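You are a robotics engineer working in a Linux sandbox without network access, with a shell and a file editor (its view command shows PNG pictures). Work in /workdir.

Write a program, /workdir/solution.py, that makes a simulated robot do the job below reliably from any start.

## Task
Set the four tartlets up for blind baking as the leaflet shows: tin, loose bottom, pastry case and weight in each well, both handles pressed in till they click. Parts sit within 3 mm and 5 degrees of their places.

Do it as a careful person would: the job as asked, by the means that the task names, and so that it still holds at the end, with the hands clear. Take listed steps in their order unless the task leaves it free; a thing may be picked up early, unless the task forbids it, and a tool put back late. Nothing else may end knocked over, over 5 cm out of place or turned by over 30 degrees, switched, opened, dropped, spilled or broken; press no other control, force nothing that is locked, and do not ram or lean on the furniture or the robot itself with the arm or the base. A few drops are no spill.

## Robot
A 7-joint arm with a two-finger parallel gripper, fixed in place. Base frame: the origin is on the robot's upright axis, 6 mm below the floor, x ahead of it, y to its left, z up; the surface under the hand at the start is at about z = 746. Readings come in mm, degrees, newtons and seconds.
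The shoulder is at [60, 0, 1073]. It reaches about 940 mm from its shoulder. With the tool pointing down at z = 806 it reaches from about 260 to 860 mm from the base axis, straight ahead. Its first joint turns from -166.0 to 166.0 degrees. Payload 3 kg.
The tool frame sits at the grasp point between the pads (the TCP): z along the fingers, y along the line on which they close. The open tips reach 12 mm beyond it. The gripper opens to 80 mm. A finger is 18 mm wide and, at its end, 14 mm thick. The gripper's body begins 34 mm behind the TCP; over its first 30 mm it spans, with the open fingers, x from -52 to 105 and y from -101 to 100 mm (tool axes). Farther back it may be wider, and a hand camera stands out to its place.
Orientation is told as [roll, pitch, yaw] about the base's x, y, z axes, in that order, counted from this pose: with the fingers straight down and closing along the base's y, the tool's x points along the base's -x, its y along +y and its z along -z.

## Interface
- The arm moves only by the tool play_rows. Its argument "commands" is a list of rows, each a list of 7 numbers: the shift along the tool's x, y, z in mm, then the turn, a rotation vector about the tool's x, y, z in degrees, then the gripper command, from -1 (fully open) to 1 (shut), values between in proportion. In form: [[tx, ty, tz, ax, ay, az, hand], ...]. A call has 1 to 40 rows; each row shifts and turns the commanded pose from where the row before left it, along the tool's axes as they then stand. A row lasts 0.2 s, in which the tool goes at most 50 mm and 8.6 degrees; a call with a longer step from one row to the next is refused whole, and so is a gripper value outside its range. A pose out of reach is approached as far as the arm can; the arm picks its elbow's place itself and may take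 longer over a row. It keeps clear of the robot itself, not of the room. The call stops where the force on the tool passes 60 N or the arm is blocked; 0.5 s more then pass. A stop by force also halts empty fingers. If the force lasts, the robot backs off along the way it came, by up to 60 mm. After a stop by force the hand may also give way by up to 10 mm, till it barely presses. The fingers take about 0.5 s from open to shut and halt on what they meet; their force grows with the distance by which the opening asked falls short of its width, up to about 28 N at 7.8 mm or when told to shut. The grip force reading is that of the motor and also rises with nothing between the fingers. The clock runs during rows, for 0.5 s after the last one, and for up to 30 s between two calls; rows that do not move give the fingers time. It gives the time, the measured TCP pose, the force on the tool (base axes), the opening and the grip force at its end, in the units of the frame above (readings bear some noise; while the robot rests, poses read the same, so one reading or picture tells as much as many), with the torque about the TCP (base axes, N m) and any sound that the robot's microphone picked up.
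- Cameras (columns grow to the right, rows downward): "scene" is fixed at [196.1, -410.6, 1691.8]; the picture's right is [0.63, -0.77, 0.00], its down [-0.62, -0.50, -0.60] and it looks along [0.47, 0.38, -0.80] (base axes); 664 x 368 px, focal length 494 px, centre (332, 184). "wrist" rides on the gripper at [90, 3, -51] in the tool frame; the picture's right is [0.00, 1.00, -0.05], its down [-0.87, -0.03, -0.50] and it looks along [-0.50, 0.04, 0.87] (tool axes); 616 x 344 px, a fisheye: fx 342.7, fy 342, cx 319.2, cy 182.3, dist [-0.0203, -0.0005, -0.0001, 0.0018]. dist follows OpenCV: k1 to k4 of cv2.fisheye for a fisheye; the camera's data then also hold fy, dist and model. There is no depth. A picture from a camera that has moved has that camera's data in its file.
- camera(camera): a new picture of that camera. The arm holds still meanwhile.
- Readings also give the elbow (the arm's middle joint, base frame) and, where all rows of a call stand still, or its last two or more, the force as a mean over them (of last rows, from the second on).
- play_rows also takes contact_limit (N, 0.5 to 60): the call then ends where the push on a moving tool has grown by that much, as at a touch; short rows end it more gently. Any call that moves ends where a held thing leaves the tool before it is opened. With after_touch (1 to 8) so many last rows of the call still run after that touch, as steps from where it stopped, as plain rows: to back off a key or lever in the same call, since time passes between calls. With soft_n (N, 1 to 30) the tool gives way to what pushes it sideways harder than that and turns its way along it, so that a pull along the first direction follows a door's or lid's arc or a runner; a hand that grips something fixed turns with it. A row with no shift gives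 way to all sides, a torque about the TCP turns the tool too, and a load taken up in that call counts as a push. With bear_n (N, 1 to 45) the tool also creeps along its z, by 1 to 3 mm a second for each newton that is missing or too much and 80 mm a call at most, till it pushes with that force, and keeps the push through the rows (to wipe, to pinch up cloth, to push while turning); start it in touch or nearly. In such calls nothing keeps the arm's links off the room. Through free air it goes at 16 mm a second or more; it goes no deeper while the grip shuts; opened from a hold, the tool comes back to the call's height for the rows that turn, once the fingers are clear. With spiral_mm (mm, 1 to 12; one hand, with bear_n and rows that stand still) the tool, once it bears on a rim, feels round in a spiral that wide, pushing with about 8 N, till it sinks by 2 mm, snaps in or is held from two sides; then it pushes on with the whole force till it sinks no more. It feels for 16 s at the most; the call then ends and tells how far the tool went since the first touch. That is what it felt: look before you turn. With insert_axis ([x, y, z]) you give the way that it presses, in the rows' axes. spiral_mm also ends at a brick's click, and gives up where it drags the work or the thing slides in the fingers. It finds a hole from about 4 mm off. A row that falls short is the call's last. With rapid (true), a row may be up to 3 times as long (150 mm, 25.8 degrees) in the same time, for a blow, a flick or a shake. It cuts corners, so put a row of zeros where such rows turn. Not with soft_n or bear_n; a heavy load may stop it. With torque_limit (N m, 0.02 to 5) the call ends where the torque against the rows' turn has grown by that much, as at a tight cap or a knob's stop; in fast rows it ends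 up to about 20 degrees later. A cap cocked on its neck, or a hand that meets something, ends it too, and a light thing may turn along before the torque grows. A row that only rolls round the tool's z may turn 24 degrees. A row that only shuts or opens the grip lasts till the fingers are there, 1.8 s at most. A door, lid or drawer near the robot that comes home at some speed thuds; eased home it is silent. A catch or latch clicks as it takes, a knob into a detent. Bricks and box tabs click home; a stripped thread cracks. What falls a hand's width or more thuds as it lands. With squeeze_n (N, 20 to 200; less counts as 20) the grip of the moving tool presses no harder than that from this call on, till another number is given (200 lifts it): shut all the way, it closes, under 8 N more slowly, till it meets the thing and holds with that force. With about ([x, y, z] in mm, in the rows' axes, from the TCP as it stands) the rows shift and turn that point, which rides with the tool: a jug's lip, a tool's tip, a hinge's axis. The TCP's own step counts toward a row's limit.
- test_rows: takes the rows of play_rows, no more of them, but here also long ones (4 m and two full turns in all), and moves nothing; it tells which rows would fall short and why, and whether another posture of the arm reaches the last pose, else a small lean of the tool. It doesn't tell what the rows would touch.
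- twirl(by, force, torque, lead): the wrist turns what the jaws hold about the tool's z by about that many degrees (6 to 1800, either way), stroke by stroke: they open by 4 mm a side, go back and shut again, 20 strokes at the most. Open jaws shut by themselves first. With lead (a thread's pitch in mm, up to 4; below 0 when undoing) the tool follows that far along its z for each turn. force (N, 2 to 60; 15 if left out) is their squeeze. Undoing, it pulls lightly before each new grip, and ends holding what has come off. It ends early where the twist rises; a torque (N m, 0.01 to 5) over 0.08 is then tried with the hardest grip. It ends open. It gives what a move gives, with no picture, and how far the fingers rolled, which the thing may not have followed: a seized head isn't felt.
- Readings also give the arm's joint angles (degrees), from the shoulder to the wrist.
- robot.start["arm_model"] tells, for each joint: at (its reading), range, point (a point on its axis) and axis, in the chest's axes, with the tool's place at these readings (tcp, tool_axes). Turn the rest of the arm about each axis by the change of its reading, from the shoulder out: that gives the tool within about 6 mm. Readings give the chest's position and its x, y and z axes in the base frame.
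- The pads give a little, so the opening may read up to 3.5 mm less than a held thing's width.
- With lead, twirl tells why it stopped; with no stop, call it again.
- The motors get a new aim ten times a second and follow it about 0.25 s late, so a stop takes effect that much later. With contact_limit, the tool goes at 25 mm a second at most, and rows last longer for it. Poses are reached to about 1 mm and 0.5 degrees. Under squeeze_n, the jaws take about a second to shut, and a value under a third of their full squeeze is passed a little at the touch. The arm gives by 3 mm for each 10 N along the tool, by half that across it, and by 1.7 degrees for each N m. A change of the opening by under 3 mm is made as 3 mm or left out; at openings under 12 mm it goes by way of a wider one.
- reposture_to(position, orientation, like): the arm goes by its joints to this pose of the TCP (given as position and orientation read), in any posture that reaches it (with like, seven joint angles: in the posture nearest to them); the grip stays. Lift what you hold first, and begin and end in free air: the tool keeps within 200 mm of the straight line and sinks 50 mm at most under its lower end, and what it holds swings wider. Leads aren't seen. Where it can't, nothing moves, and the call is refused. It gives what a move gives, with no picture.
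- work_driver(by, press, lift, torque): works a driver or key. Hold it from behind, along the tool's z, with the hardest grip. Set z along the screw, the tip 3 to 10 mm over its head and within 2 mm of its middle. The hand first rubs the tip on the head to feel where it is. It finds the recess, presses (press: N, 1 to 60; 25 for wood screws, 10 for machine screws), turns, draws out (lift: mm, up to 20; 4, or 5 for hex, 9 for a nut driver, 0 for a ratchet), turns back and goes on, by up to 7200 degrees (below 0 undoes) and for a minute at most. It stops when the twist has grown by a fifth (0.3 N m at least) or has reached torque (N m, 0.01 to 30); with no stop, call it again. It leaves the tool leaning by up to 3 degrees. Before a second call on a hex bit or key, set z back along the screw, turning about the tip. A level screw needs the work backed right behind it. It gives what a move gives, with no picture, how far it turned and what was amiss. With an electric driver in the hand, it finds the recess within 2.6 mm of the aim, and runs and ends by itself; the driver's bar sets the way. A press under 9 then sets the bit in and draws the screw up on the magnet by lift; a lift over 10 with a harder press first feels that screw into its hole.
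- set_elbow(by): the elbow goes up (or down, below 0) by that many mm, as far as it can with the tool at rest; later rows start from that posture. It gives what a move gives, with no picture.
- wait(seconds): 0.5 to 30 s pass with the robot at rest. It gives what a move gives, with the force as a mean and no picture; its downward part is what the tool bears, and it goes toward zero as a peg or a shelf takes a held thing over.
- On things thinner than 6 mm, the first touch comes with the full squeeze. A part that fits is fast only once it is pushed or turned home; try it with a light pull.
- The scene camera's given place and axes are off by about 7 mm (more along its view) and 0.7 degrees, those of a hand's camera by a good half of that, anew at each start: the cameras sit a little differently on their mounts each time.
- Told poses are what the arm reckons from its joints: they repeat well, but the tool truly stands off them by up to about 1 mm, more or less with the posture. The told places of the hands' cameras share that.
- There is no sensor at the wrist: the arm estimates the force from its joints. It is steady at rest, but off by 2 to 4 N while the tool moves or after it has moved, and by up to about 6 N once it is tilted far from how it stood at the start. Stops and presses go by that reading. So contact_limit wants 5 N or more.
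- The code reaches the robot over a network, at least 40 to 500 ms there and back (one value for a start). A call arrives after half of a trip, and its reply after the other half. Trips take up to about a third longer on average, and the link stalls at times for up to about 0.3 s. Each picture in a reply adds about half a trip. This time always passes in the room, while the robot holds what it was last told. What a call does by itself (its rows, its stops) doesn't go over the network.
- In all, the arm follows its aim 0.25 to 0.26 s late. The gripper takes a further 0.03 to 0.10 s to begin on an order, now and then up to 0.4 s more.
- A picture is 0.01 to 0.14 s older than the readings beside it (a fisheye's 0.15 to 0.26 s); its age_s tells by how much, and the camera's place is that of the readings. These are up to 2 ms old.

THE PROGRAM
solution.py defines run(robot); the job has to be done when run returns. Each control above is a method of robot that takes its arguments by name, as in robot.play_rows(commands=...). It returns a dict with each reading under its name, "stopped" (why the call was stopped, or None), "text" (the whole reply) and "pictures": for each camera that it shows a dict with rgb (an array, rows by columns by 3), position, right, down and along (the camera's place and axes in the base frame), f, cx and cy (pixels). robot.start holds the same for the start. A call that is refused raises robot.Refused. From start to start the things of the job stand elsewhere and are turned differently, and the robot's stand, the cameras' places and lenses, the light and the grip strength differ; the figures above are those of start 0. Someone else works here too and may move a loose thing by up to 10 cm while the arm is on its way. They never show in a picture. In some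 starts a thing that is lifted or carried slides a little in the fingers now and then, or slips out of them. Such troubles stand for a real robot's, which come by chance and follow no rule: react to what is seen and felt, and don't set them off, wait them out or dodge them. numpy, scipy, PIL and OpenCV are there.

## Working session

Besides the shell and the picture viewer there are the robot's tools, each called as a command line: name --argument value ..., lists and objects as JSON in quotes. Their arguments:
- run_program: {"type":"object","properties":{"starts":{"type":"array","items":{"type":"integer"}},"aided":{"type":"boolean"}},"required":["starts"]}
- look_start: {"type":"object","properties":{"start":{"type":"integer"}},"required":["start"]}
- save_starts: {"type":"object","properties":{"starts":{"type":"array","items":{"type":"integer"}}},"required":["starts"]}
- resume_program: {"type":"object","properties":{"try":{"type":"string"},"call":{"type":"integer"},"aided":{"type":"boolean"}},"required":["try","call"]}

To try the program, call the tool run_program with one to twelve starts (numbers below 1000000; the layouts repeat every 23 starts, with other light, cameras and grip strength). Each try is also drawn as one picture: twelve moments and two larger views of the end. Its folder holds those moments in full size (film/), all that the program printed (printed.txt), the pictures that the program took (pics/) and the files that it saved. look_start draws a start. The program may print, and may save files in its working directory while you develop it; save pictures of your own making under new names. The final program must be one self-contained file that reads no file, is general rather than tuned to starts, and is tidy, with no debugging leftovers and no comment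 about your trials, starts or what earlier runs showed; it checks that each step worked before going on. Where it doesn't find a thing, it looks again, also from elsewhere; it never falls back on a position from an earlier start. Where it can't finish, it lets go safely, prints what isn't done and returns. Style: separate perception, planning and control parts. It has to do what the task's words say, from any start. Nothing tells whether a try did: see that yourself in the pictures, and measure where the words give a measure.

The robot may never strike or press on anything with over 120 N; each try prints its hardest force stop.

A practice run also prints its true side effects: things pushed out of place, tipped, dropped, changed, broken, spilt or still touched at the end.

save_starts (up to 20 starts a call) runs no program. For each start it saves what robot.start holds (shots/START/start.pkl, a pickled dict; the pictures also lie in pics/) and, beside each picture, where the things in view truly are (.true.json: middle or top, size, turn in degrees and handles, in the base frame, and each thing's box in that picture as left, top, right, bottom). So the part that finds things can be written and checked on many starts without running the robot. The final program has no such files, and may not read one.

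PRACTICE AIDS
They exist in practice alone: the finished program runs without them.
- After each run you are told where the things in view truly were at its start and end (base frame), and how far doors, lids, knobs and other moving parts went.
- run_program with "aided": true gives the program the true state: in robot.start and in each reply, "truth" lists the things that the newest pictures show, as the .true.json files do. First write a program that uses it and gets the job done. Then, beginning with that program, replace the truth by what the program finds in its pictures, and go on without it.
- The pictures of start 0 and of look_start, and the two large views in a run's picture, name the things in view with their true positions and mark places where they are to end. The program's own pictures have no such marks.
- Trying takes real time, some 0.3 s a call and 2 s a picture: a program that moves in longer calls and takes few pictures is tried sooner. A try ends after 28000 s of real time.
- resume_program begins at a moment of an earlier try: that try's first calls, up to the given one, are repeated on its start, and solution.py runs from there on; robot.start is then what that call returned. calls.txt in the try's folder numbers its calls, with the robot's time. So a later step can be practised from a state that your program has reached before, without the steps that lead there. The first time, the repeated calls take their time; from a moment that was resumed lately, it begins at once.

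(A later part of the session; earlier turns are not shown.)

run_program --starts '[171,172,173,174,175,176,177,178,179,180,181,182]' --aided true

```text
start 171: the program ran to its end; ended at 882 s after 535 calls; force stops 0; side effects: none; picture: runs/024_start171/film.png
truly, at the start (base frame, mm): round tartlet tin middle [870.0, 289.0, 763.0], turned 88.0 degrees; round tin bottom middle [742.0, 271.0, 766.0], turned 105.0 degrees; round pastry case middle [771.0, -253.0, 763.0], turned 117.0 degrees; round pie weight middle [737.0, -428.0, 771.0], turned 142.0 degrees; square tartlet tin middle [856.0, 134.0, 763.0], turned 112.0 degrees; square tin bottom middle [736.0, 180.0, 766.0], turned -113.0 degrees; square pastry case middle [708.0, 119.0, 763.0], turned -9.0 degrees; square pie weight middle [689.0, -355.0, 771.0], turned -51.0 degrees; square tartlet tin middle [641.0, -242.0, 763.0], turned 155.0 degrees; square tin bottom middle [640.0, 186.0, 766.0], turned -116.0 degrees; square pastry case middle [787.0, -476.0, 763.0], turned -9.0 degrees; square pie weight middle [491.0, -119.0, 759.0], turned 99.0 degrees; round tartlet tin middle [777.0, -339.0, 763.0], turned 166.0 degrees; round tin bottom middle [634.0, 100.0, 766.0], turned -102.0 degrees; round pastry case middle [822.0, 69.0, 763.0], turned 62.0 degrees; round pie weight middle [576.0, -2.0, 771.0], turned 153.0 degrees
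truly, at the end (base frame, mm): round tartlet tin middle [762.0, -51.0, 770.0], turned -144.0 degrees; round pastry case middle [675.0, -119.0, 774.0], turned 111.0 degrees; round pie weight middle [761.0, -50.0, 784.0], turned 149.0 degrees; square tartlet tin middle [683.0, -41.0, 770.0], turned -7.0 degrees; square pastry case middle [683.0, -42.0, 774.0], turned -7.0 degrees; square pie weight middle [751.0, -127.0, 784.0], turned -97.0 degrees; square tartlet tin middle [752.0, -127.0, 770.0], turned 173.0 degrees; square pastry case middle [751.0, -128.0, 774.0], turned -97.0 degrees; square pie weight middle [684.0, -41.0, 784.0], turned 84.0 degrees; round tartlet tin middle [674.0, -119.0, 770.0], turned 145.0 degrees; round pastry case middle [761.0, -51.0, 774.0], turned 56.0 degrees; round pie weight middle [674.0, -119.0, 784.0], turned 146.0 degrees; rack handle middle [706.0, -184.0, 788.0], turned -97.0 degrees; rack handle middle [729.0, 15.0, 788.0], turned 83.0 degrees; tartlet rack middle [718.0, -84.0, 763.0], turned -97.0 degrees; tartlet board middle [683.0, -80.0, 753.0], turned -97.0 degrees
107 pics cpu 60 ['round case slipped out.'] Done.

start 172: the program ran to its end; ended at 742 s after 479 calls; force stops 0; side effects: none; picture: runs/024_start172/film.png
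truly, at the start (base frame, mm): round tartlet tin middle [699.0, -266.0, 770.0], turned -85.0 degrees; round tin bottom middle [597.0, 97.0, 773.0], turned 84.0 degrees; round pastry case middle [664.0, 89.0, 771.0], turned -130.0 degrees; round pie weight middle [530.0, -353.0, 778.0], turned 161.0 degrees; square tartlet tin middle [760.0, 63.0, 770.0], turned 32.0 degrees; square tin bottom middle [727.0, 254.0, 773.0], turned 99.0 degrees; square pastry case middle [685.0, -357.0, 771.0], turned 100.0 degrees; square pie weight middle [552.0, -495.0, 773.0], turned -64.0 degrees; square tartlet tin middle [790.0, 226.0, 770.0], turned 159.0 degrees; square tin bottom middle [701.0, 159.0, 773.0], turned -78.0 degrees; square pastry case middle [616.0, -383.0, 771.0], turned 2.0 degrees; square pie weight middle [469.0, -181.0, 778.0], turned 46.0 degrees; round tartlet tin middle [796.0, 132.0, 770.0], turned -150.0 degrees; round tin bottom middle [617.0, 183.0, 773.0], turned -90.0 degrees; round pastry case middle [623.0, -250.0, 771.0], turned 127.0 degrees; round pie weight middle [410.0, -481.0, 766.0], turned -146.0 degrees
truly, at the end (base frame, mm): round tartlet tin middle [619.0, -126.0, 777.0], turned -67.0 degrees; round pastry case middle [711.0, -66.0, 781.0], turned -127.0 degrees; round pie weight middle [619.0, -127.0, 792.0], turned 164.0 degrees; square tartlet tin middle [636.0, -50.0, 777.0], turned 78.0 degrees; square pastry case middle [696.0, -142.0, 781.0], turned 78.0 degrees; square pie weight middle [696.0, -143.0, 792.0], turned -102.0 degrees; square tartlet tin middle [696.0, -142.0, 777.0], turned 168.0 degrees; square pastry case middle [635.0, -50.0, 781.0], turned -13.0 degrees; square pie weight middle [635.0, -51.0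, 792.0], turned 77.0 degrees; round tartlet tin middle [712.0, -66.0, 777.0], turned -147.0 degrees; round pastry case middle [619.0, -126.0, 781.0], turned 130.0 degrees; round pie weight middle [713.0, -66.0, 792.0], turned -158.0 degrees; rack handle middle [645.0, -194.0, 795.0], turned -102.0 degrees; rack handle middle [686.0, 2.0, 795.0], turned 78.0 degrees; tartlet rack middle [666.0, -96.0, 770.0], turned -102.0 degrees; tartlet board middle [631.0, -89.0, 760.0], turned -102.0 degrees
98 pics cpu 63 [] Done.

start 173: the program ran to its end; ended at 893 s after 543 calls; force stops 0; side effects: none; picture: runs/024_start173/film.png
truly, at the start (base frame, mm): round tartlet tin middle [662.0, 95.0, 757.0], turned 9.0 degrees; round tin bottom middle [671.0, 200.0, 760.0], turned 90.0 degrees; round pastry case middle [784.0, -239.0, 758.0], turned 129.0 degrees; round pie weight middle [769.0, -438.0, 766.0], turned -127.0 degrees; square tartlet tin middle [772.0, 317.0, 757.0], turned 134.0 degrees; square tin bottom middle [591.0, 106.0, 760.0], turned -103.0 degrees; square pastry case middle [873.0, -305.0, 755.0], turned -43.0 degrees; square pie weight middle [658.0, -456.0, 766.0], turned 151.0 degrees; square tartlet tin middle [837.0, -375.0, 757.0], turned -25.0 degrees; square tin bottom middle [580.0, 188.0, 760.0], turned -63.0 degrees; square pastry case middle [781.0, 139.0, 758.0], turned -111.0 degrees; square pie weight middle [576.0, -154.0, 766.0], turned 137.0 degrees; round tartlet tin middle [804.0, 207.0, 757.0], turned -64.0 degrees; round tin bottom middle [663.0, 292.0, 760.0], turned -111.0 degrees; round pastry case middle [683.0, -220.0, 758.0], turned 53.0 degrees; round pie weight middle [503.0, -152.0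, 754.0], turned 177.0 degrees
truly, at the end (base frame, mm): round tartlet tin middle [751.0, -16.0, 764.0], turned 14.0 degrees; round pastry case middle [750.0, -16.0, 768.0], turned 135.0 degrees; round pie weight middle [769.0, -438.0, 766.0], turned -127.0 degrees; square tartlet tin middle [758.0, -94.0, 764.0], turned 95.0 degrees; square pastry case middle [893.0, -271.0, 746.0], turned -76.0 degrees; square pie weight middle [658.0, -456.0, 766.0], turned 151.0 degrees; square tartlet tin middle [673.0, -23.0, 764.0], turned -85.0 degrees; square tin bottom middle [757.0, -94.0, 757.0], turned -85.0 degrees; square pastry case middle [673.0, -24.0, 768.0], turned -85.0 degrees; square pie weight middle [576.0, -154.0, 766.0], turned 137.0 degrees; round tartlet tin middle [681.0, -102.0, 764.0], turned -28.0 degrees; round pastry case middle [680.0, -101.0, 768.0], turned 59.0 degrees; round pie weight middle [503.0, -152.0, 754.0], turned 177.0 degrees; rack handle middle [505.0, 255.0, 756.0], turned 83.0 degrees; rack handle middle [520.0, -377.0, 750.0], turned 145.0 degrees; tartlet rack middle [715.0, -59.0, 757.0], turned -85.0 degrees
139 pics cpu 78 ["square case wasn't gripped.", 'e is no room to take the square case.', 'e is no room to take the square case.', 'e is no room to take the square case.', 'square case is out of reach.'] Not done: round weight not in place; round weight not in place; square case not in place; square weight not in place; square weight not in place; handle not in place; handle not in place.

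start 174: the program ran to its end; ended at 854 s after 510 calls; force stops 0; side effects: none; picture: runs/024_start174/film.png
truly, at the start (base frame, mm): round tartlet tin middle [761.0, 106.0, 758.0], turned -163.0 degrees; round tin bottom middle [582.0, 208.0, 762.0], turned 122.0 degrees; round pastry case middle [675.0, -220.0, 759.0], turned 91.0 degrees; round pie weight middle [522.0, -168.0, 767.0], turned -56.0 degrees; square tartlet tin middle [767.0, 212.0, 758.0], turned -90.0 degrees; square tin bottom middle [578.0, 119.0, 762.0], turned 89.0 degrees; square pastry case middle [648.0, 126.0, 759.0], turned -33.0 degrees; square pie weight middle [710.0, -364.0, 767.0], turned 125.0 degrees; square tartlet tin middle [755.0, -222.0, 758.0], turned 29.0 degrees; square tin bottom middle [672.0, 211.0, 762.0], turned -74.0 degrees; square pastry case middle [794.0, -439.0, 759.0], turned 105.0 degrees; square pie weight middle [702.0, -274.0, 767.0], turned 35.0 degrees; round tartlet tin middle [632.0, -383.0, 758.0], turned -141.0 degrees; round tin bottom middle [674.0, 305.0, 762.0], turned 123.0 degrees; round pastry case middle [767.0, 326.0, 759.0], turned -116.0 degrees; round pie weight middle [554.0, -354.0, 767.0], turned -104.0 degrees
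truly, at the end (base frame, mm): round tartlet tin middle [731.0, -12.0, 765.0], turned 166.0 degrees; round pastry case middle [652.0, -89.0, 769.0], turned 89.0 degrees; round pie weight middle [652.0, -89.0, 780.0], turned -61.0 degrees; square tartlet tin middle [652.0, -11.0, 765.0], turned -91.0 degrees; square pastry case middle [651.0, -12.0, 769.0], turned 0.0 degrees; square pie weight middle [652.0, -11.0, 780.0], turned 89.0 degrees; square tartlet tin middle [730.0, -89.0, 765.0], turned 0.0 degrees; square pastry case middle [731.0, -90.0, 769.0], turned -1.0 degrees; square pie weight middle [730.0, -89.0, 780.0], turned -1.0 degrees; round tartlet tin middle [652.0, -89.0, 765.0], turned -156.0 degrees; round pastry case middle [730.0, -10.0, 769.0], turned -117.0 degrees; round pie weight middle [730.0, -12.0, 780.0], turned -119.0 degrees; rack handle middle [692.0, 50.0, 784.0], turned 90.0 degrees; rack handle middle [691.0, -150.0, 784.0], turned -90.0 degrees; tartlet rack middle [691.0, -50.0, 758.0], turned -90.0 degrees; tartlet board middle [656.0, -50.0, 749.0], turned -90.0 degrees
102 pics cpu 65 ['e is no room to put the handle down.'] Done.

start 175: the program ran to its end; ended at 657 s after 492 calls; force stops 0; side effects: none; picture: runs/024_start175/film.png
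truly, at the start (base frame, mm): round tartlet tin middle [822.0, -150.0, 752.0], turned -133.0 degrees; round tin bottom middle [628.0, 330.0, 755.0], turned -87.0 degrees; round pastry case middle [805.0, -278.0, 753.0], turned -169.0 degrees; round pie weight middle [593.0, -156.0, 760.0], turned -99.0 degrees; square tartlet tin middle [838.0, -364.0, 752.0], turned -41.0 degrees; square tin bottom middle [566.0, 139.0, 755.0], turned 97.0 degrees; square pastry case middle [730.0, -184.0, 753.0], turned 114.0 degrees; square pie weight middle [718.0, -379.0, 760.0], turned 41.0 degrees; square tartlet tin middle [771.0, 395.0, 748.0], turned -93.0 degrees; square tin bottom middle [647.0, 245.0, 755.0], turned -71.0 degrees; square pastry case middle [728.0, 165.0, 753.0], turned -5.0 degrees; square pie weight middle [712.0, -291.0, 760.0], turned -74.0 degrees; round tartlet tin middle [634.0, 168.0, 752.0], turned -14.0 degrees; round tin bottom middle [554.0, 222.0, 755.0], turned 87.0 degrees; round pastry case middle [746.0, 244.0, 753.0], turned -33.0 degrees; round pie weight middle [503.0, -116.0, 748.0], turned -128.0 degrees
truly, at the end (base frame, mm): round tartlet tin middle [675.0, -57.0, 759.0], turned -168.0 degrees; round pastry case middle [674.0, -57.0, 763.0], turned -175.0 degrees; round pie weight middle [674.0, -58.0, 774.0], turned -104.0 degrees; square tartlet tin middle [751.0, -42.0, 759.0], turned -80.0 degrees; square pastry case middle [750.0, -43.0, 763.0], turned 100.0 degrees; square pie weight middle [661.0, 20.0, 774.0], turned 10.0 degrees; square tartlet tin middle [661.0, 20.0, 759.0], turned 10.0 degrees; square pastry case middle [660.0, 20.0, 763.0], turned 10.0 degrees; square pie weight middle [752.0, -43.0, 774.0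], turned -80.0 degrees; round tartlet tin middle [737.0, 33.0, 759.0], turned -22.0 degrees; round pastry case middle [738.0, 33.0, 763.0], turned -37.0 degrees; round pie weight middle [738.0, 33.0, 774.0], turned -133.0 degrees; rack handle middle [723.0, -110.0, 777.0], turned -80.0 degrees; rack handle middle [688.0, 87.0, 777.0], turned 100.0 degrees; tartlet rack middle [705.0, -12.0, 752.0], turned -80.0 degrees; tartlet board middle [671.0, -18.0, 742.0], turned -80.0 degrees
99 pics cpu 56 ['e is no room to put the handle down.'] Done.

start 176: the program ran to its end; ended at 780 s after 495 calls; force stops 0; side effects: none; picture: runs/024_start176/film.png
truly, at the start (base frame, mm): round tartlet tin middle [741.0, -330.0, 754.0], turned -155.0 degrees; round tin bottom middle [741.0, 191.0, 757.0], turned 89.0 degrees; round pastry case middle [733.0, -430.0, 754.0], turned -154.0 degrees; round pie weight middle [629.0, -520.0, 762.0], turned 138.0 degrees; square tartlet tin middle [877.0, 84.0, 750.0], turned -125.0 degrees; square tin bottom middle [727.0, 107.0, 757.0], turned -79.0 degrees; square pastry case middle [777.0, -13.0, 754.0], turned 81.0 degrees; square pie weight middle [666.0, -430.0, 762.0], turned 129.0 degrees; square tartlet tin middle [826.0, 220.0, 754.0], turned 155.0 degrees; square tin bottom middle [612.0, 39.0, 757.0], turned 90.0 degrees; square pastry case middle [655.0, -332.0, 754.0], turned 51.0 degrees; square pie weight middle [484.0, -505.0, 762.0], turned 166.0 degrees; round tartlet tin middle [695.0, -541.0, 754.0], turned -67.0 degrees; round tin bottom middle [630.0, 127.0, 757.0], turned 89.0 degrees; round pastry case middle [705.0, 9.0, 754.0], turned 148.0 degrees; round pie weight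 middle [526.0, -246.0, 762.0], turned 152.0 degrees
truly, at the end (base frame, mm): round tartlet tin middle [643.0, -185.0, 761.0], turned 162.0 degrees; round pastry case middle [643.0, -184.0, 765.0], turned -106.0 degrees; round pie weight middle [642.0, -185.0, 775.0], turned 66.0 degrees; square tartlet tin middle [659.0, -109.0, 761.0], turned -11.0 degrees; square pastry case middle [659.0, -109.0, 765.0], turned 79.0 degrees; square pie weight middle [719.0, -200.0, 775.0], turned 169.0 degrees; square tartlet tin middle [719.0, -200.0, 761.0], turned 168.0 degrees; square pastry case middle [719.0, -201.0, 765.0], turned 78.0 degrees; square pie weight middle [658.0, -108.0, 775.0], turned 169.0 degrees; round tartlet tin middle [735.0, -124.0, 761.0], turned -138.0 degrees; round pastry case middle [735.0, -124.0, 765.0], turned 151.0 degrees; round pie weight middle [734.0, -123.0, 775.0], turned 154.0 degrees; rack handle middle [709.0, -57.0, 779.0], turned 79.0 degrees; rack handle middle [669.0, -253.0, 779.0], turned -101.0 degrees; tartlet rack middle [689.0, -155.0, 754.0], turned -101.0 degrees; tartlet board middle [654.0, -148.0, 744.0], turned -101.0 degrees
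99 pics cpu 61 [] Done.

start 177: the program ran to its end; ended at 721 s after 480 calls; force stops 0; side effects: none; picture: runs/024_start177/film.png
truly, at the start (base frame, mm): round tartlet tin middle [656.0, -114.0, 756.0], turned -90.0 degrees; round tin bottom middle [619.0, 348.0, 759.0], turned 101.0 degrees; round pastry case middle [724.0, -112.0, 757.0], turned 53.0 degrees; round pie weight middle [600.0, -182.0, 764.0], turned 83.0 degrees; square tartlet tin middle [784.0, 254.0, 756.0], turned 125.0 degrees; square tin bottom middle [726.0, 425.0, 759.0], turned -82.0 degrees; square pastry case middle [731.0, -206.0, 757.0], turned -18.0 degrees; square pie weight middle [662.0, -290.0, 764.0], turned -54.0 degrees; square tartlet tin middle [691.0, 241.0, 756.0], turned 6.0 degrees; square tin bottom middle [713.0, 338.0, 759.0], turned 58.0 degrees; square pastry case middle [762.0, -304.0, 757.0], turned 107.0 degrees; square pie weight middle [515.0, 5.0, 764.0], turned -21.0 degrees; round tartlet tin middle [785.0, 329.0, 756.0], turned 73.0 degrees; round tin bottom middle [616.0, 260.0, 759.0], turned -109.0 degrees; round pastry case middle [839.0, 424.0, 757.0], turned -56.0 degrees; round pie weight middle [447.0, -307.0, 758.0], turned 25.0 degrees
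truly, at the end (base frame, mm): round tartlet tin middle [652.0, 46.0, 763.0], turned -83.0 degrees; round pastry case middle [652.0, 45.0, 767.0], turned 60.0 degrees; round pie weight middle [652.0, 45.0, 778.0], turned 90.0 degrees; square tartlet tin middle [730.0, 36.0, 763.0], turned 172.0 degrees; square pastry case middle [729.0, 35.0, 767.0], turned -8.0 degrees; square pie weight middle [730.0, 36.0, 778.0], turned -98.0 degrees; square tartlet tin middle [662.0, 123.0, 763.0], turned -8.0 degrees; square pastry case middle [663.0, 123.0, 767.0], turned 82.0 degrees; square pie weight middle [663.0, 123.0, 778.0], turned -7.0 degrees; round tartlet tin middle [741.0, 113.0, 763.0], turned 81.0 degrees; round pastry case middle [740.0, 113.0, 767.0], turned -139.0 degrees; round pie weight middle [741.0, 113.0, 778.0], turned 50.0 degrees; rack handle middle [683.0, -20.0, 781.0], turned -98.0 degrees; rack handle middle [709.0, 178.0, 781.0], turned 82.0 degrees; tartlet rack middle [696.0, 79.0, 756.0], turned -98.0 degrees; tartlet board middle [661.0, 84.0, 746.0], turned -98.0 degrees
98 pics cpu 81 [] Done.

start 178: the program ran to its end; ended at 736 s after 524 calls; force stops 0; side effects: none; picture: runs/024_start178/film.png
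truly, at the start (base frame, mm): round tartlet tin middle [720.0, 284.0, 770.0], turned -148.0 degrees; round tin bottom middle [562.0, 239.0, 773.0], turned 133.0 degrees; round pastry case middle [831.0, -63.0, 771.0], turned 100.0 degrees; round pie weight middle [812.0, -236.0, 779.0], turned 145.0 degrees; square tartlet tin middle [851.0, -140.0, 770.0], turned -175.0 degrees; square tin bottom middle [638.0, 340.0, 773.0], turned 134.0 degrees; square pastry case middle [731.0, -98.0, 771.0], turned 49.0 degrees; square pie weight middle [734.0, -239.0, 779.0], turned -166.0 degrees; square tartlet tin middle [708.0, 513.0, 766.0], turned 148.0 degrees; square tin bottom middle [620.0, 428.0, 773.0], turned 96.0 degrees; square pastry case middle [890.0, -261.0, 771.0], turned 16.0 degrees; square pie weight middle [584.0, -157.0, 779.0], turned 138.0 degrees; round tartlet tin middle [734.0, 390.0, 770.0], turned 103.0 degrees; round tin bottom middle [546.0, 328.0, 773.0], turned 94.0 degrees; round pastry case middle [640.0, 263.0, 771.0], turned -59.0 degrees; round pie weight middle [667.0, -252.0, 779.0], turned 158.0 degrees
truly, at the end (base frame, mm): round tartlet tin middle [738.0, 138.0, 777.0], turned -152.0 degrees; round pastry case middle [679.0, 46.0, 781.0], turned 98.0 degrees; round pie weight middle [679.0, 45.0, 792.0], turned 143.0 degrees; square tartlet tin middle [756.0, 62.0, 777.0], turned -168.0 degrees; square pastry case middle [755.0, 61.0, 781.0], turned 12.0 degrees; square pie weight middle [663.0, 121.0, 792.0], turned -168.0 degrees; square tartlet tin middle [662.0, 120.0, 777.0], turned -78.0 degrees; square pastry case middle [662.0, 121.0, 781.0], turned -167.0 degrees; square pie weight middle [755.0, 60.0, 792.0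], turned 102.0 degrees; round tartlet tin middle [680.0, 44.0, 777.0], turned 100.0 degrees; round pastry case middle [739.0, 137.0, 781.0], turned -62.0 degrees; round pie weight middle [739.0, 137.0, 792.0], turned 157.0 degrees; rack handle middle [730.0, -7.0, 796.0], turned -78.0 degrees; rack handle middle [688.0, 189.0, 796.0], turned 102.0 degrees; tartlet rack middle [709.0, 91.0, 770.0], turned -78.0 degrees; tartlet board middle [675.0, 84.0, 761.0], turned -78.0 degrees
108 pics cpu 59 ['round weight slipped out.'] Done.

start 179: the program ran to its end; ended at 976 s after 640 calls; force stops 0; side effects: none; picture: runs/024_start179/film.png
truly, at the start (base frame, mm): round tartlet tin middle [707.0, -159.0, 768.0], turned -151.0 degrees; round tin bottom middle [644.0, 349.0, 771.0], turned -91.0 degrees; round pastry case middle [579.0, 378.0, 769.0], turned -106.0 degrees; round pie weight middle [665.0, -328.0, 776.0], turned -81.0 degrees; square tartlet tin middle [782.0, 277.0, 768.0], turned 75.0 degrees; square tin bottom middle [570.0, 164.0, 771.0], turned 100.0 degrees; square pastry case middle [847.0, -243.0, 764.0], turned 89.0 degrees; square pie weight middle [658.0, -387.0, 776.0], turned -117.0 degrees; square tartlet tin middle [777.0, -178.0, 768.0], turned -110.0 degrees; square tin bottom middle [657.0, 255.0, 771.0], turned 119.0 degrees; square pastry case middle [736.0, 168.0, 769.0], turned -11.0 degrees; square pie weight middle [517.0, -198.0, 776.0], turned -73.0 degrees; round tartlet tin middle [659.0, 167.0, 768.0], turned -86.0 degrees; round tin bottom middle [562.0, 255.0, 771.0], turned -89.0 degrees; round pastry case middle [753.0, -359.0, 769.0], turned -179.0 degrees; round pie weight middle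 [503.0, -1.0, 776.0], turned -9.0 degrees
truly, at the end (base frame, mm): round tartlet tin middle [655.0, -45.0, 775.0], turned -159.0 degrees; round pastry case middle [725.0, 39.0, 779.0], turned -102.0 degrees; round pie weight middle [725.0, 39.0, 790.0], turned -76.0 degrees; square tartlet tin middle [648.0, 33.0, 775.0], turned 94.0 degrees; square pastry case middle [731.0, -38.0, 779.0], turned -176.0 degrees; square pie weight middle [731.0, -38.0, 790.0], turned -176.0 degrees; square tartlet tin middle [732.0, -39.0, 775.0], turned -86.0 degrees; square pastry case middle [648.0, 33.0, 779.0], turned 4.0 degrees; square pie weight middle [648.0, 34.0, 790.0], turned -85.0 degrees; round tartlet tin middle [725.0, 39.0, 775.0], turned -81.0 degrees; round pastry case middle [654.0, -45.0, 779.0], turned -161.0 degrees; round pie weight middle [653.0, -45.0, 790.0], turned -5.0 degrees; rack handle middle [682.0, 97.0, 793.0], turned 95.0 degrees; rack handle middle [697.0, -103.0, 793.0], turned -85.0 degrees; tartlet rack middle [690.0, -3.0, 768.0], turned -86.0 degrees; tartlet board middle [655.0, -5.0, 758.0], turned -86.0 degrees
133 pics cpu 85 ['arm was stopped on its way.', "square case isn't where it was.", 'round case slipped out.', 'handle has shifted in the fingers.'] Done.

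start 180: the program ran to its end; ended at 809 s after 532 calls; force stops 0; side effects: none; picture: runs/024_start180/film.png
truly, at the start (base frame, mm): round tartlet tin middle [809.0, 157.0, 760.0], turned 95.0 degrees; round tin bottom middle [716.0, 143.0, 764.0], turned 91.0 degrees; round pastry case middle [773.0, -291.0, 761.0], turned -155.0 degrees; round pie weight middle [533.0, -349.0, 769.0], turned 160.0 degrees; square tartlet tin middle [786.0, 60.0, 760.0], turned -174.0 degrees; square tin bottom middle [720.0, 242.0, 764.0], turned 92.0 degrees; square pastry case middle [772.0, -393.0, 761.0], turned -153.0 degrees; square pie weight middle [650.0, -425.0, 769.0], turned 23.0 degrees; square tartlet tin middle [835.0, 275.0, 760.0], turned 109.0 degrees; square tin bottom middle [622.0, 59.0, 764.0], turned -109.0 degrees; square pastry case middle [711.0, 47.0, 761.0], turned 178.0 degrees; square pie weight middle [702.0, -377.0, 769.0], turned 120.0 degrees; round tartlet tin middle [787.0, -471.0, 760.0], turned 175.0 degrees; round tin bottom middle [619.0, 150.0, 764.0], turned -90.0 degrees; round pastry case middle [664.0, -294.0, 761.0], turned -123.0 degrees; round pie weight middle [571.0, -40.0, 769.0], turned 144.0 degrees
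truly, at the end (base frame, mm): round tartlet tin middle [762.0, -78.0, 767.0], turned 92.0 degrees; round pastry case middle [681.0, -152.0, 772.0], turned -157.0 degrees; round pie weight middle [762.0, -77.0, 782.0], turned 157.0 degrees; square tartlet tin middle [684.0, -75.0, 767.0], turned 178.0 degrees; square pastry case middle [759.0, -156.0, 772.0], turned 177.0 degrees; square pie weight middle [685.0, -75.0, 782.0], turned -2.0 degrees; square tartlet tin middle [759.0, -156.0, 767.0], turned 88.0 degrees; square pastry case middle [684.0, -75.0, 772.0], turned 177.0 degrees; square pie weight middle [760.0, -156.0, 782.0], turned 92.0 degrees; round tartlet tin middle [682.0, -153.0, 767.0], turned -97.0 degrees; round pastry case middle [762.0, -78.0, 772.0], turned -127.0 degrees; round pie weight middle [682.0, -153.0, 782.0], turned 142.0 degrees; rack handle middle [718.0, -215.0, 786.0], turned -92.0 degrees; rack handle middle [725.0, -15.0, 786.0], turned -92.0 degrees; tartlet rack middle [722.0, -115.0, 760.0], turned -92.0 degrees; tartlet board middle [686.0, -114.0, 751.0], turned -92.0 degrees
108 pics cpu 58 [] Done.

start 181: the program ran to its end; ended at 721 s after 509 calls; force stops 0; side effects: none; picture: runs/024_start181/film.png
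truly, at the start (base frame, mm): round tartlet tin middle [707.0, -250.0, 759.0], turned -41.0 degrees; round tin bottom middle [736.0, 302.0, 763.0], turned -91.0 degrees; round pastry case middle [825.0, 281.0, 760.0], turned -176.0 degrees; round pie weight middle [602.0, -327.0, 768.0], turned 180.0 degrees; square tartlet tin middle [809.0, 196.0, 759.0], turned -59.0 degrees; square tin bottom middle [716.0, 205.0, 763.0], turned 48.0 degrees; square pastry case middle [710.0, -325.0, 760.0], turned -107.0 degrees; square pie weight middle [579.0, -418.0, 768.0], turned -158.0 degrees; square tartlet tin middle [778.0, 100.0, 759.0], turned 126.0 degrees; square tin bottom middle [606.0, 137.0, 763.0], turned -97.0 degrees; square pastry case middle [664.0, -391.0, 760.0], turned -152.0 degrees; square pie weight middle [460.0, -163.0, 768.0], turned 127.0 degrees; round tartlet tin middle [710.0, 138.0, 759.0], turned -19.0 degrees; round tin bottom middle [628.0, 227.0, 763.0], turned 90.0 degrees; round pastry case middle [632.0, -208.0, 760.0], turned 49.0 degrees; round pie weight middle [404.0, -227.0, 756.0], turned -3.0 degrees
truly, at the end (base frame, mm): round tartlet tin middle [629.0, -79.0, 766.0], turned -68.0 degrees; round pastry case middle [722.0, -21.0, 770.0], turned -159.0 degrees; round pie weight middle [628.0, -79.0, 781.0], turned -179.0 degrees; square tartlet tin middle [705.0, -95.0, 766.0], turned -13.0 degrees; square pastry case middle [705.0, -97.0, 770.0], turned -102.0 degrees; square pie weight middle [645.0, -2.0, 781.0], turned 167.0 degrees; square tartlet tin middle [645.0, -3.0, 766.0], turned 168.0 degrees; square pastry case middle [645.0, -3.0, 770.0], turned 167.0 degrees; square pie weight middle [706.0, -97.0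, 781.0], turned 78.0 degrees; round tartlet tin middle [722.0, -20.0, 766.0], turned -17.0 degrees; round pastry case middle [628.0, -79.0, 770.0], turned 52.0 degrees; round pie weight middle [722.0, -20.0, 781.0], turned -76.0 degrees; rack handle middle [654.0, -147.0, 785.0], turned -103.0 degrees; rack handle middle [697.0, 48.0, 785.0], turned 77.0 degrees; tartlet rack middle [675.0, -50.0, 759.0], turned -103.0 degrees; tartlet board middle [641.0, -42.0, 750.0], turned -103.0 degrees
104 pics cpu 68 ["round case wasn't gripped."] Done.

start 182: the program ran to its end; ended at 710 s after 511 calls; force stops 0; side effects: none; picture: runs/024_start182/film.png
truly, at the start (base frame, mm): round tartlet tin middle [738.0, 250.0, 768.0], turned -22.0 degrees; round tin bottom middle [581.0, 250.0, 772.0], turned 115.0 degrees; round pastry case middle [768.0, 353.0, 769.0], turned -170.0 degrees; round pie weight middle [552.0, -183.0, 777.0], turned 137.0 degrees; square tartlet tin middle [801.0, -279.0, 768.0], turned -20.0 degrees; square tin bottom middle [574.0, 330.0, 772.0], turned 59.0 degrees; square pastry case middle [788.0, -196.0, 769.0], turned 148.0 degrees; square pie weight middle [682.0, -185.0, 777.0], turned 101.0 degrees; square tartlet tin middle [798.0, -84.0, 768.0], turned 55.0 degrees; square tin bottom middle [662.0, 342.0, 772.0], turned -102.0 degrees; square pastry case middle [662.0, 247.0, 769.0], turned 104.0 degrees; square pie weight middle [664.0, -306.0, 777.0], turned 123.0 degrees; round tartlet tin middle [800.0, 435.0, 768.0], turned -153.0 degrees; round tin bottom middle [667.0, 432.0, 772.0], turned 93.0 degrees; round pastry case middle [716.0, -118.0, 769.0], turned -93.0 degrees; round pie weight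 middle [483.0, 108.0, 771.0], turned 48.0 degrees
truly, at the end (base frame, mm): round tartlet tin middle [733.0, 120.0, 775.0], turned -19.0 degrees; round pastry case middle [734.0, 121.0, 780.0], turned -168.0 degrees; round pie weight middle [733.0, 120.0, 790.0], turned 140.0 degrees; square tartlet tin middle [656.0, 116.0, 775.0], turned 2.0 degrees; square pastry case middle [737.0, 42.0, 780.0], turned -177.0 degrees; square pie weight middle [738.0, 42.0, 790.0], turned 93.0 degrees; square tartlet tin middle [737.0, 42.0, 775.0], turned -87.0 degrees; square pastry case middle [656.0, 116.0, 780.0], turned 93.0 degrees; square pie weight middle [655.0, 117.0, 790.0], turned 92.0 degrees; round tartlet tin middle [658.0, 39.0, 775.0], turned -46.0 degrees; round pastry case middle [660.0, 38.0, 780.0], turned -90.0 degrees; round pie weight middle [660.0, 39.0, 790.0], turned 63.0 degrees; rack handle middle [702.0, -20.0, 794.0], turned -87.0 degrees; rack handle middle [692.0, 179.0, 794.0], turned 93.0 degrees; tartlet board middle [662.0, 78.0, 759.0], turned -87.0 degrees; tartlet rack middle [697.0, 80.0, 768.0], turned -87.0 degrees
104 pics cpu 58 ['arm was stopped on its way.'] Done.
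```

```bash
cd /workdir && ls && ls src dev && wc -l src/*.py && cat runs/024_start173/out.txt | cut -c1-220 | tail -80
```

```text
dev
pics
runs
shots
solution.py
src
src_v1
start0
v
dev:
_state.py
base.py
cam.py
ctx.sh
ds.py
e1.py
e2.py
e3.py
e4.py
g1.py
g2.py
g3.py
g4.py
gfit.py
inhand0.pkl
inhand1.pkl
lg.py
m1.py
mk.sh
mkworlds.py
mock.py
mont.py
p1.py
p2.py
p3.py
quiet.py
resume.py
shim.py
show.py
sub.py
t.py
t1.py
t10.py
t11.py
t12.py
t13.py
t14.py
t15.py
t16.py
t17.py
t18.py
t19.py
t2.py
t20.py
t21.py
t22.py
t3.py
t30.py
t31.py
t32.py
t33.py
t34.py
t35.py
t36.py
t4.py
t40.py
t41.py
t42.py
t43.py
t44.py
t45.py
t5.py
t50.py
t51.py
t52.py
t53.py
t54.py
t6.py
t7.py
t8.py
t9.py
things.pkl
tray1.pkl
trays.pkl
why.py
worlds.pkl
x1.py
x2.py
x5.py
x6.py
x7.py
x8.py

src:
a_head.py
b_shapes.py
c_models.py
d_vision.py
e_finder.py
f_clutter.py
g_arm.py
h_room.py
i_plan.py
j_control.py
k_job.py
   93 src/a_head.py
  116 src/b_shapes.py
  104 src/c_models.py
  258 src/d_vision.py
  170 src/e_finder.py
   40 src/f_clutter.py
   61 src/g_arm.py
  112 src/h_room.py
  170 src/i_plan.py
  146 src/j_control.py
  599 src/k_job.py
 1869 total
    t758 n1 [ 131.7 -227.5   23.7] lean 35 tw 156 e0.9/0.2 F[-0.2, 1.4, 2.2] w0.0 g51.4 feel   
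    t759 n1 [ 132.1 -229.3   12.6] lean 35 tw 156 e1.3/0.5 F[-3.4, 0.0, 4.1] w0.0 g51.8 feel   
    t760 n5 [ 126.  -225.5   11.5] lean 35 tw 156 e38.3/0.2 F[-0.1, -0.1, 2.2] w0.0 g52.1 feel  STOP row 2: the force on the tool changed by as much a 
    t761 n2 [ 125.7 -225.6   57. ] lean 35 tw 156 e0.6/0.1 F[-0.3, -0.8, 0.3] w0.0 g52.1    
REVIEW [ 112.5 -219.6   -8.4] ()
    t764 n11 [  81.4 -192.1  126.7] lean 18 tw 81 e1.1/0.4 F[-1.6, -0.3, 3.2] w0.0 g51.2  q[-28,49,14,79,-19,35,-93] el36  
    pic 114
    t768 n7 [ 108.3 -180.9  128.9] lean 17 tw 37 e0.9/0.2 F[-0.9, -1.7, 0.0] w0.0 g51.3  q[-14,56,0,61,-16,51,-47] el0  
    pic 115
    t774 n17 [  71.3 -216.2  142.7] lean 17 tw -83 e1.1/0.4 F[-0.3, 0.3, 2.5] w0.0 g51.6  q[-12,48,-10,77,18,40,46] el24  
    pic 116
  refit [114, 115, 116] <square case [ 112.5 -219.6   -8.4] tilt 0.0 yaw -0.6 s1.26> -> None ERR [-45.    4.2   0. ] tilt 0 dyaw -9 [ 1.6  1.4 10.1  1.1]
    t781 n23 [  64.5 -230.7  214.6] lean 14 tw 84 e1.9/0.2 F[-0.5, 1.4, 0.8] w0.0 g51.9  q[-32,44,16,72,-13,50,-103] el33  
    pic 117
    t785 n7 [  63.1 -181.7  216.9] lean 18 tw 37 e0.7/0.2 F[-1.0, -1.7, 0.0] w0.0 g51.0  q[-16,39,1,78,-18,51,-47] el3  
    pic 118
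    t790 n9 [100.1 -79.6 169.2] lean 50 tw 87 e0.9/0.1 F[-1.1, -2.6, 1.2] w0.0 g51.3  q[4,48,-7,75,-52,59,-63] el15  
    pic 119
  FIND [117, 118, 119] ['square case'] ['<square case [ 157.  -227.6   -8.5] tilt 0.0 yaw 8.9 s0.88>ERR [ 0.   0.4 -0. ] tilt 0 dyaw 0']
PART <square case [ 157.  -227.6   -8.5] tilt 0.0 yaw 8.9 s0.88>
Trying again: there is no room to take the square case.
REVIEW [ 157.  -227.6   -8.5] ()
    t797 n6 [ 125.4 -200.6  126.9] lean 18 tw 81 e1.0/0.4 F[-2.0, 1.0, 2.1] w0.0 g51.8  q[-26,60,16,60,-20,43,-95] el30  
    pic 120
    t800 n3 [ 116.7 -166.4  110.9] lean 34 tw 78 e0.5/0.3 F[-2.2, -0.8, 1.6] w0.0 g51.6    
    pic 121
    t807 n22 [ 116.2 -223.5  142.3] lean 17 tw -82 e1.1/0.2 F[-0.5, 1.0, 0.8] w0.0 g51.7  q[-14,59,-9,56,16,49,49] el16  
    pic 122
  refit [120, 121, 122] <square case [ 157.  -227.6   -8.5] tilt 0.0 yaw 8.9 s0.88> -> <square case [ 157.  -227.8   -8.4] tilt 0.0 yaw 8.9 s1.15> ERR [0.1 0.2 0. ] tilt 0 dyaw 0 
    t814 n19 [-113.5  255.8  224.7] lean 18 tw -28 e2.2/0.2 F[1.2, 0.0, 0.9] w0.0 g51.9  q[8,12,6,115,14,63,30] el6  
    pic 123
    t818 n7 [ 75.9 287.7 227.5] lean 18 tw -28 e1.6/0.1 F[0.7, -0.1, 0.3] w0.0 g51.7  q[11,51,6,52,9,87,36] el8  
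    pic 124
    t823 n5 [ 65.7 158.5 225.1] lean 18 tw -28 e1.3/0.1 F[-0.6, -0.4, 0.9] w0.0 g51.4  q[2,45,4,63,9,84,26] el7  
    pic 125
    t827 n10 [-133.9  -31.9  226.3] lean 18 tw -28 e0.6/0.2 F[-0.2, 0.9, 2.4] w0.0 g51.4  q[-10,12,-3,113,8,70,4] el3  
    pic 126
    t831 n8 [  38.  -178.5  240.2] lean 9 tw -1 e1.2/0.3 F[-2.3, 0.8, 1.7] w0.0 g51.3  q[-14,47,-3,57,-3,81,-20] el5  
    pic 127
    t834 n4 [  16.2 -283.8  250.1] lean 8 tw -4 e1.0/0.1 F[0.2, -0.1, 2.0] w0.0 g51.1    
    pic 128
    t838 n5 [-105.2 -292.4  226.8] lean 16 tw 0 e0.8/0.1 F[-0.5, -1.1, 2.3] w0.0 g51.9  q[-24,37,-6,76,-4,80,-34] el12  
    pic 129
  refit [123] <handle [-179.1  332.1    1.2] tilt 84.7 yaw 132.5 s1.37> -> <handle [-178.8  332.     1.7] tilt 85.4 yaw 132.6 s1.38>  
  refit [129, 127, 126] <square weight [ -93.9 -390.2   11.2] tilt 0.0 yaw -34.6 s0.88> -> <square weight [ -94.1 -390.3   11.1] tilt 0.0 yaw -34.9 s0.83> ERR [ 0.4 -0.3 -0.4] tilt 0 dyaw -1 
  refit [128, 129, 127] <round weight [  18.  -383.2   11.2] tilt 0.0 yaw -4.8 s0.97> -> <round weight [  18.  -383.    11.2] tilt 0.0 yaw -4.8 s0.99> ERR [ 0.3 -0.4 -0.4] tilt 0 dyaw 0 
  refit [129, 126] <handle [-222.6 -298.4   -4.4] tilt 103.5 yaw 49.5 s0.93> -> <handle [-223.  -298.7   -4.4] tilt 103.4 yaw 49.4 s0.89>  
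  refit [126, 129, 123] <square weight [-147.3  -81.9   11.2] tilt 0.0 yaw 41.4 s0.94> -> <square weight [-147.4  -82.    11.3] tilt 0.0 yaw 41.4 s0.94> ERR [ 0.3 -0.4 -0.3] tilt 0 dyaw -0 
  refit [126, 129, 123] <round weight [-219.9  -72.7   -0.8] tilt 0.0 yaw -5.2 s0.92> -> <round weight [-220.   -72.8   -0.8] tilt 0.0 yaw -5.4 s0.91> ERR [ 0.2 -0.1 -0.3] tilt 0 dyaw -0 
  refit [127, 128] <square case [ 157.  -227.8   -8.4] tilt 0.0 yaw 8.9 s1.15> -> <square case [ 157.2 -227.6   -8.4] tilt 0.0 yaw 10.5 s0.79> ERR [0.3 0.4 0. ] tilt 0 dyaw 2 
Trying again: the square case is out of reach.
REVIEW [ 157.2 -227.6   -8.4] ()
    t843 n12 [ 125.1 -201.9  128.2] lean 18 tw 82 e1.1/0.2 F[-0.5, 0.6, 2.4] w0.0 g51.9  q[-23,59,10,60,-13,43,-98] el20  
    pic 130
    t846 n3 [ 117.5 -166.8  111.2] lean 34 tw 78 e0.7/0.2 F[-2.6, -0.2, 1.7] w0.0 g52.0    
    pic 131
    t853 n22 [ 116.9 -224.4  141.4] lean 17 tw -82 e0.5/0.4 F[0.3, 1.9, 3.1] w0.0 g51.2  q[-11,60,-15,55,22,50,47] el24  
    pic 132
  refit [131, 130, 132] <square case [ 157.2 -227.6   -8.4] tilt 0.0 yaw 10.5 s0.79> -> <square case [ 157.  -227.6   -8.4] tilt 0.0 yaw 8.7 s1.13> ERR [0.  0.4 0.1] tilt 0 dyaw 0 
Trying again: the square case is out of reach.
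REVIEW [ 157.  -227.6   -8.4] ()
    t860 n22 [ 124.8 -202.5  126.7] lean 19 tw 82 e1.3/0.4 F[-1.5, 0.5, 0.5] w0.0 g51.7  q[-22,58,8,60,-11,42,-99] el16  
    pic 133
    t864 n3 [ 116.7 -166.9  111.6] lean 34 tw 78 e1.2/0.2 F[-0.9, -0.5, 0.9] w0.0 g52.0    
    pic 134
    t871 n22 [ 115.  -223.9  141.3] lean 17 tw -82 e1.3/0.2 F[0.1, 0.9, 0.6] w0.0 g51.8  q[-9,60,-17,57,24,49,46] el30  
    pic 135
  refit [134, 133, 135] <square case [ 157.  -227.6   -8.4] tilt 0.0 yaw 8.7 s1.13> -> <square case [ 157.  -227.7   -8.4] tilt 0.0 yaw 9.1 s1.15> ERR [0.1 0.2 0. ] tilt 0 dyaw 0 
Trying again: the square case is out of reach.
REVIEW [ 157.  -227.7   -8.4] ()
    t878 n22 [ 125.2 -202.9  127.5] lean 18 tw 82 e1.3/0.4 F[0.6, -0.9, 1.2] w0.0 g51.8  q[-21,59,6,59,-8,43,-100] el13  
    pic 136
    t882 n3 [ 118.  -166.6  110.3] lean 34 tw 78 e1.0/0.4 F[-0.6, -0.8, 1.1] w0.0 g51.9    
    pic 137
    t888 n22 [ 115.7 -224.5  141.8] lean 17 tw -82 e0.5/0.3 F[-1.2, 1.1, 0.7] w0.0 g52.1  q[-7,61,-21,55,28,51,45] el34  
    pic 138
  refit [137, 136, 138] <square case [ 157.  -227.7   -8.4] tilt 0.0 yaw 9.1 s1.15> -> <square case [ 156.8 -227.7   -8.4] tilt 0.0 yaw 8.6 s1.11> ERR [-0.1  0.3  0.1] tilt 0 dyaw 0 
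Trying again: the square case is out of reach.
    t893 n12 [-90.6  -0.1 229.3] lean 0 tw 0 e1.0/0.4 F[-0.6, 0.3, 1.4] w0.0 g51.8  q[9,9,-17,120,3,50,-15] el14  
Not done: round weight not in place; round weight not in place; square case not in place; square weight not in place; square weight not in place; handle not in place; handle not in place.
```

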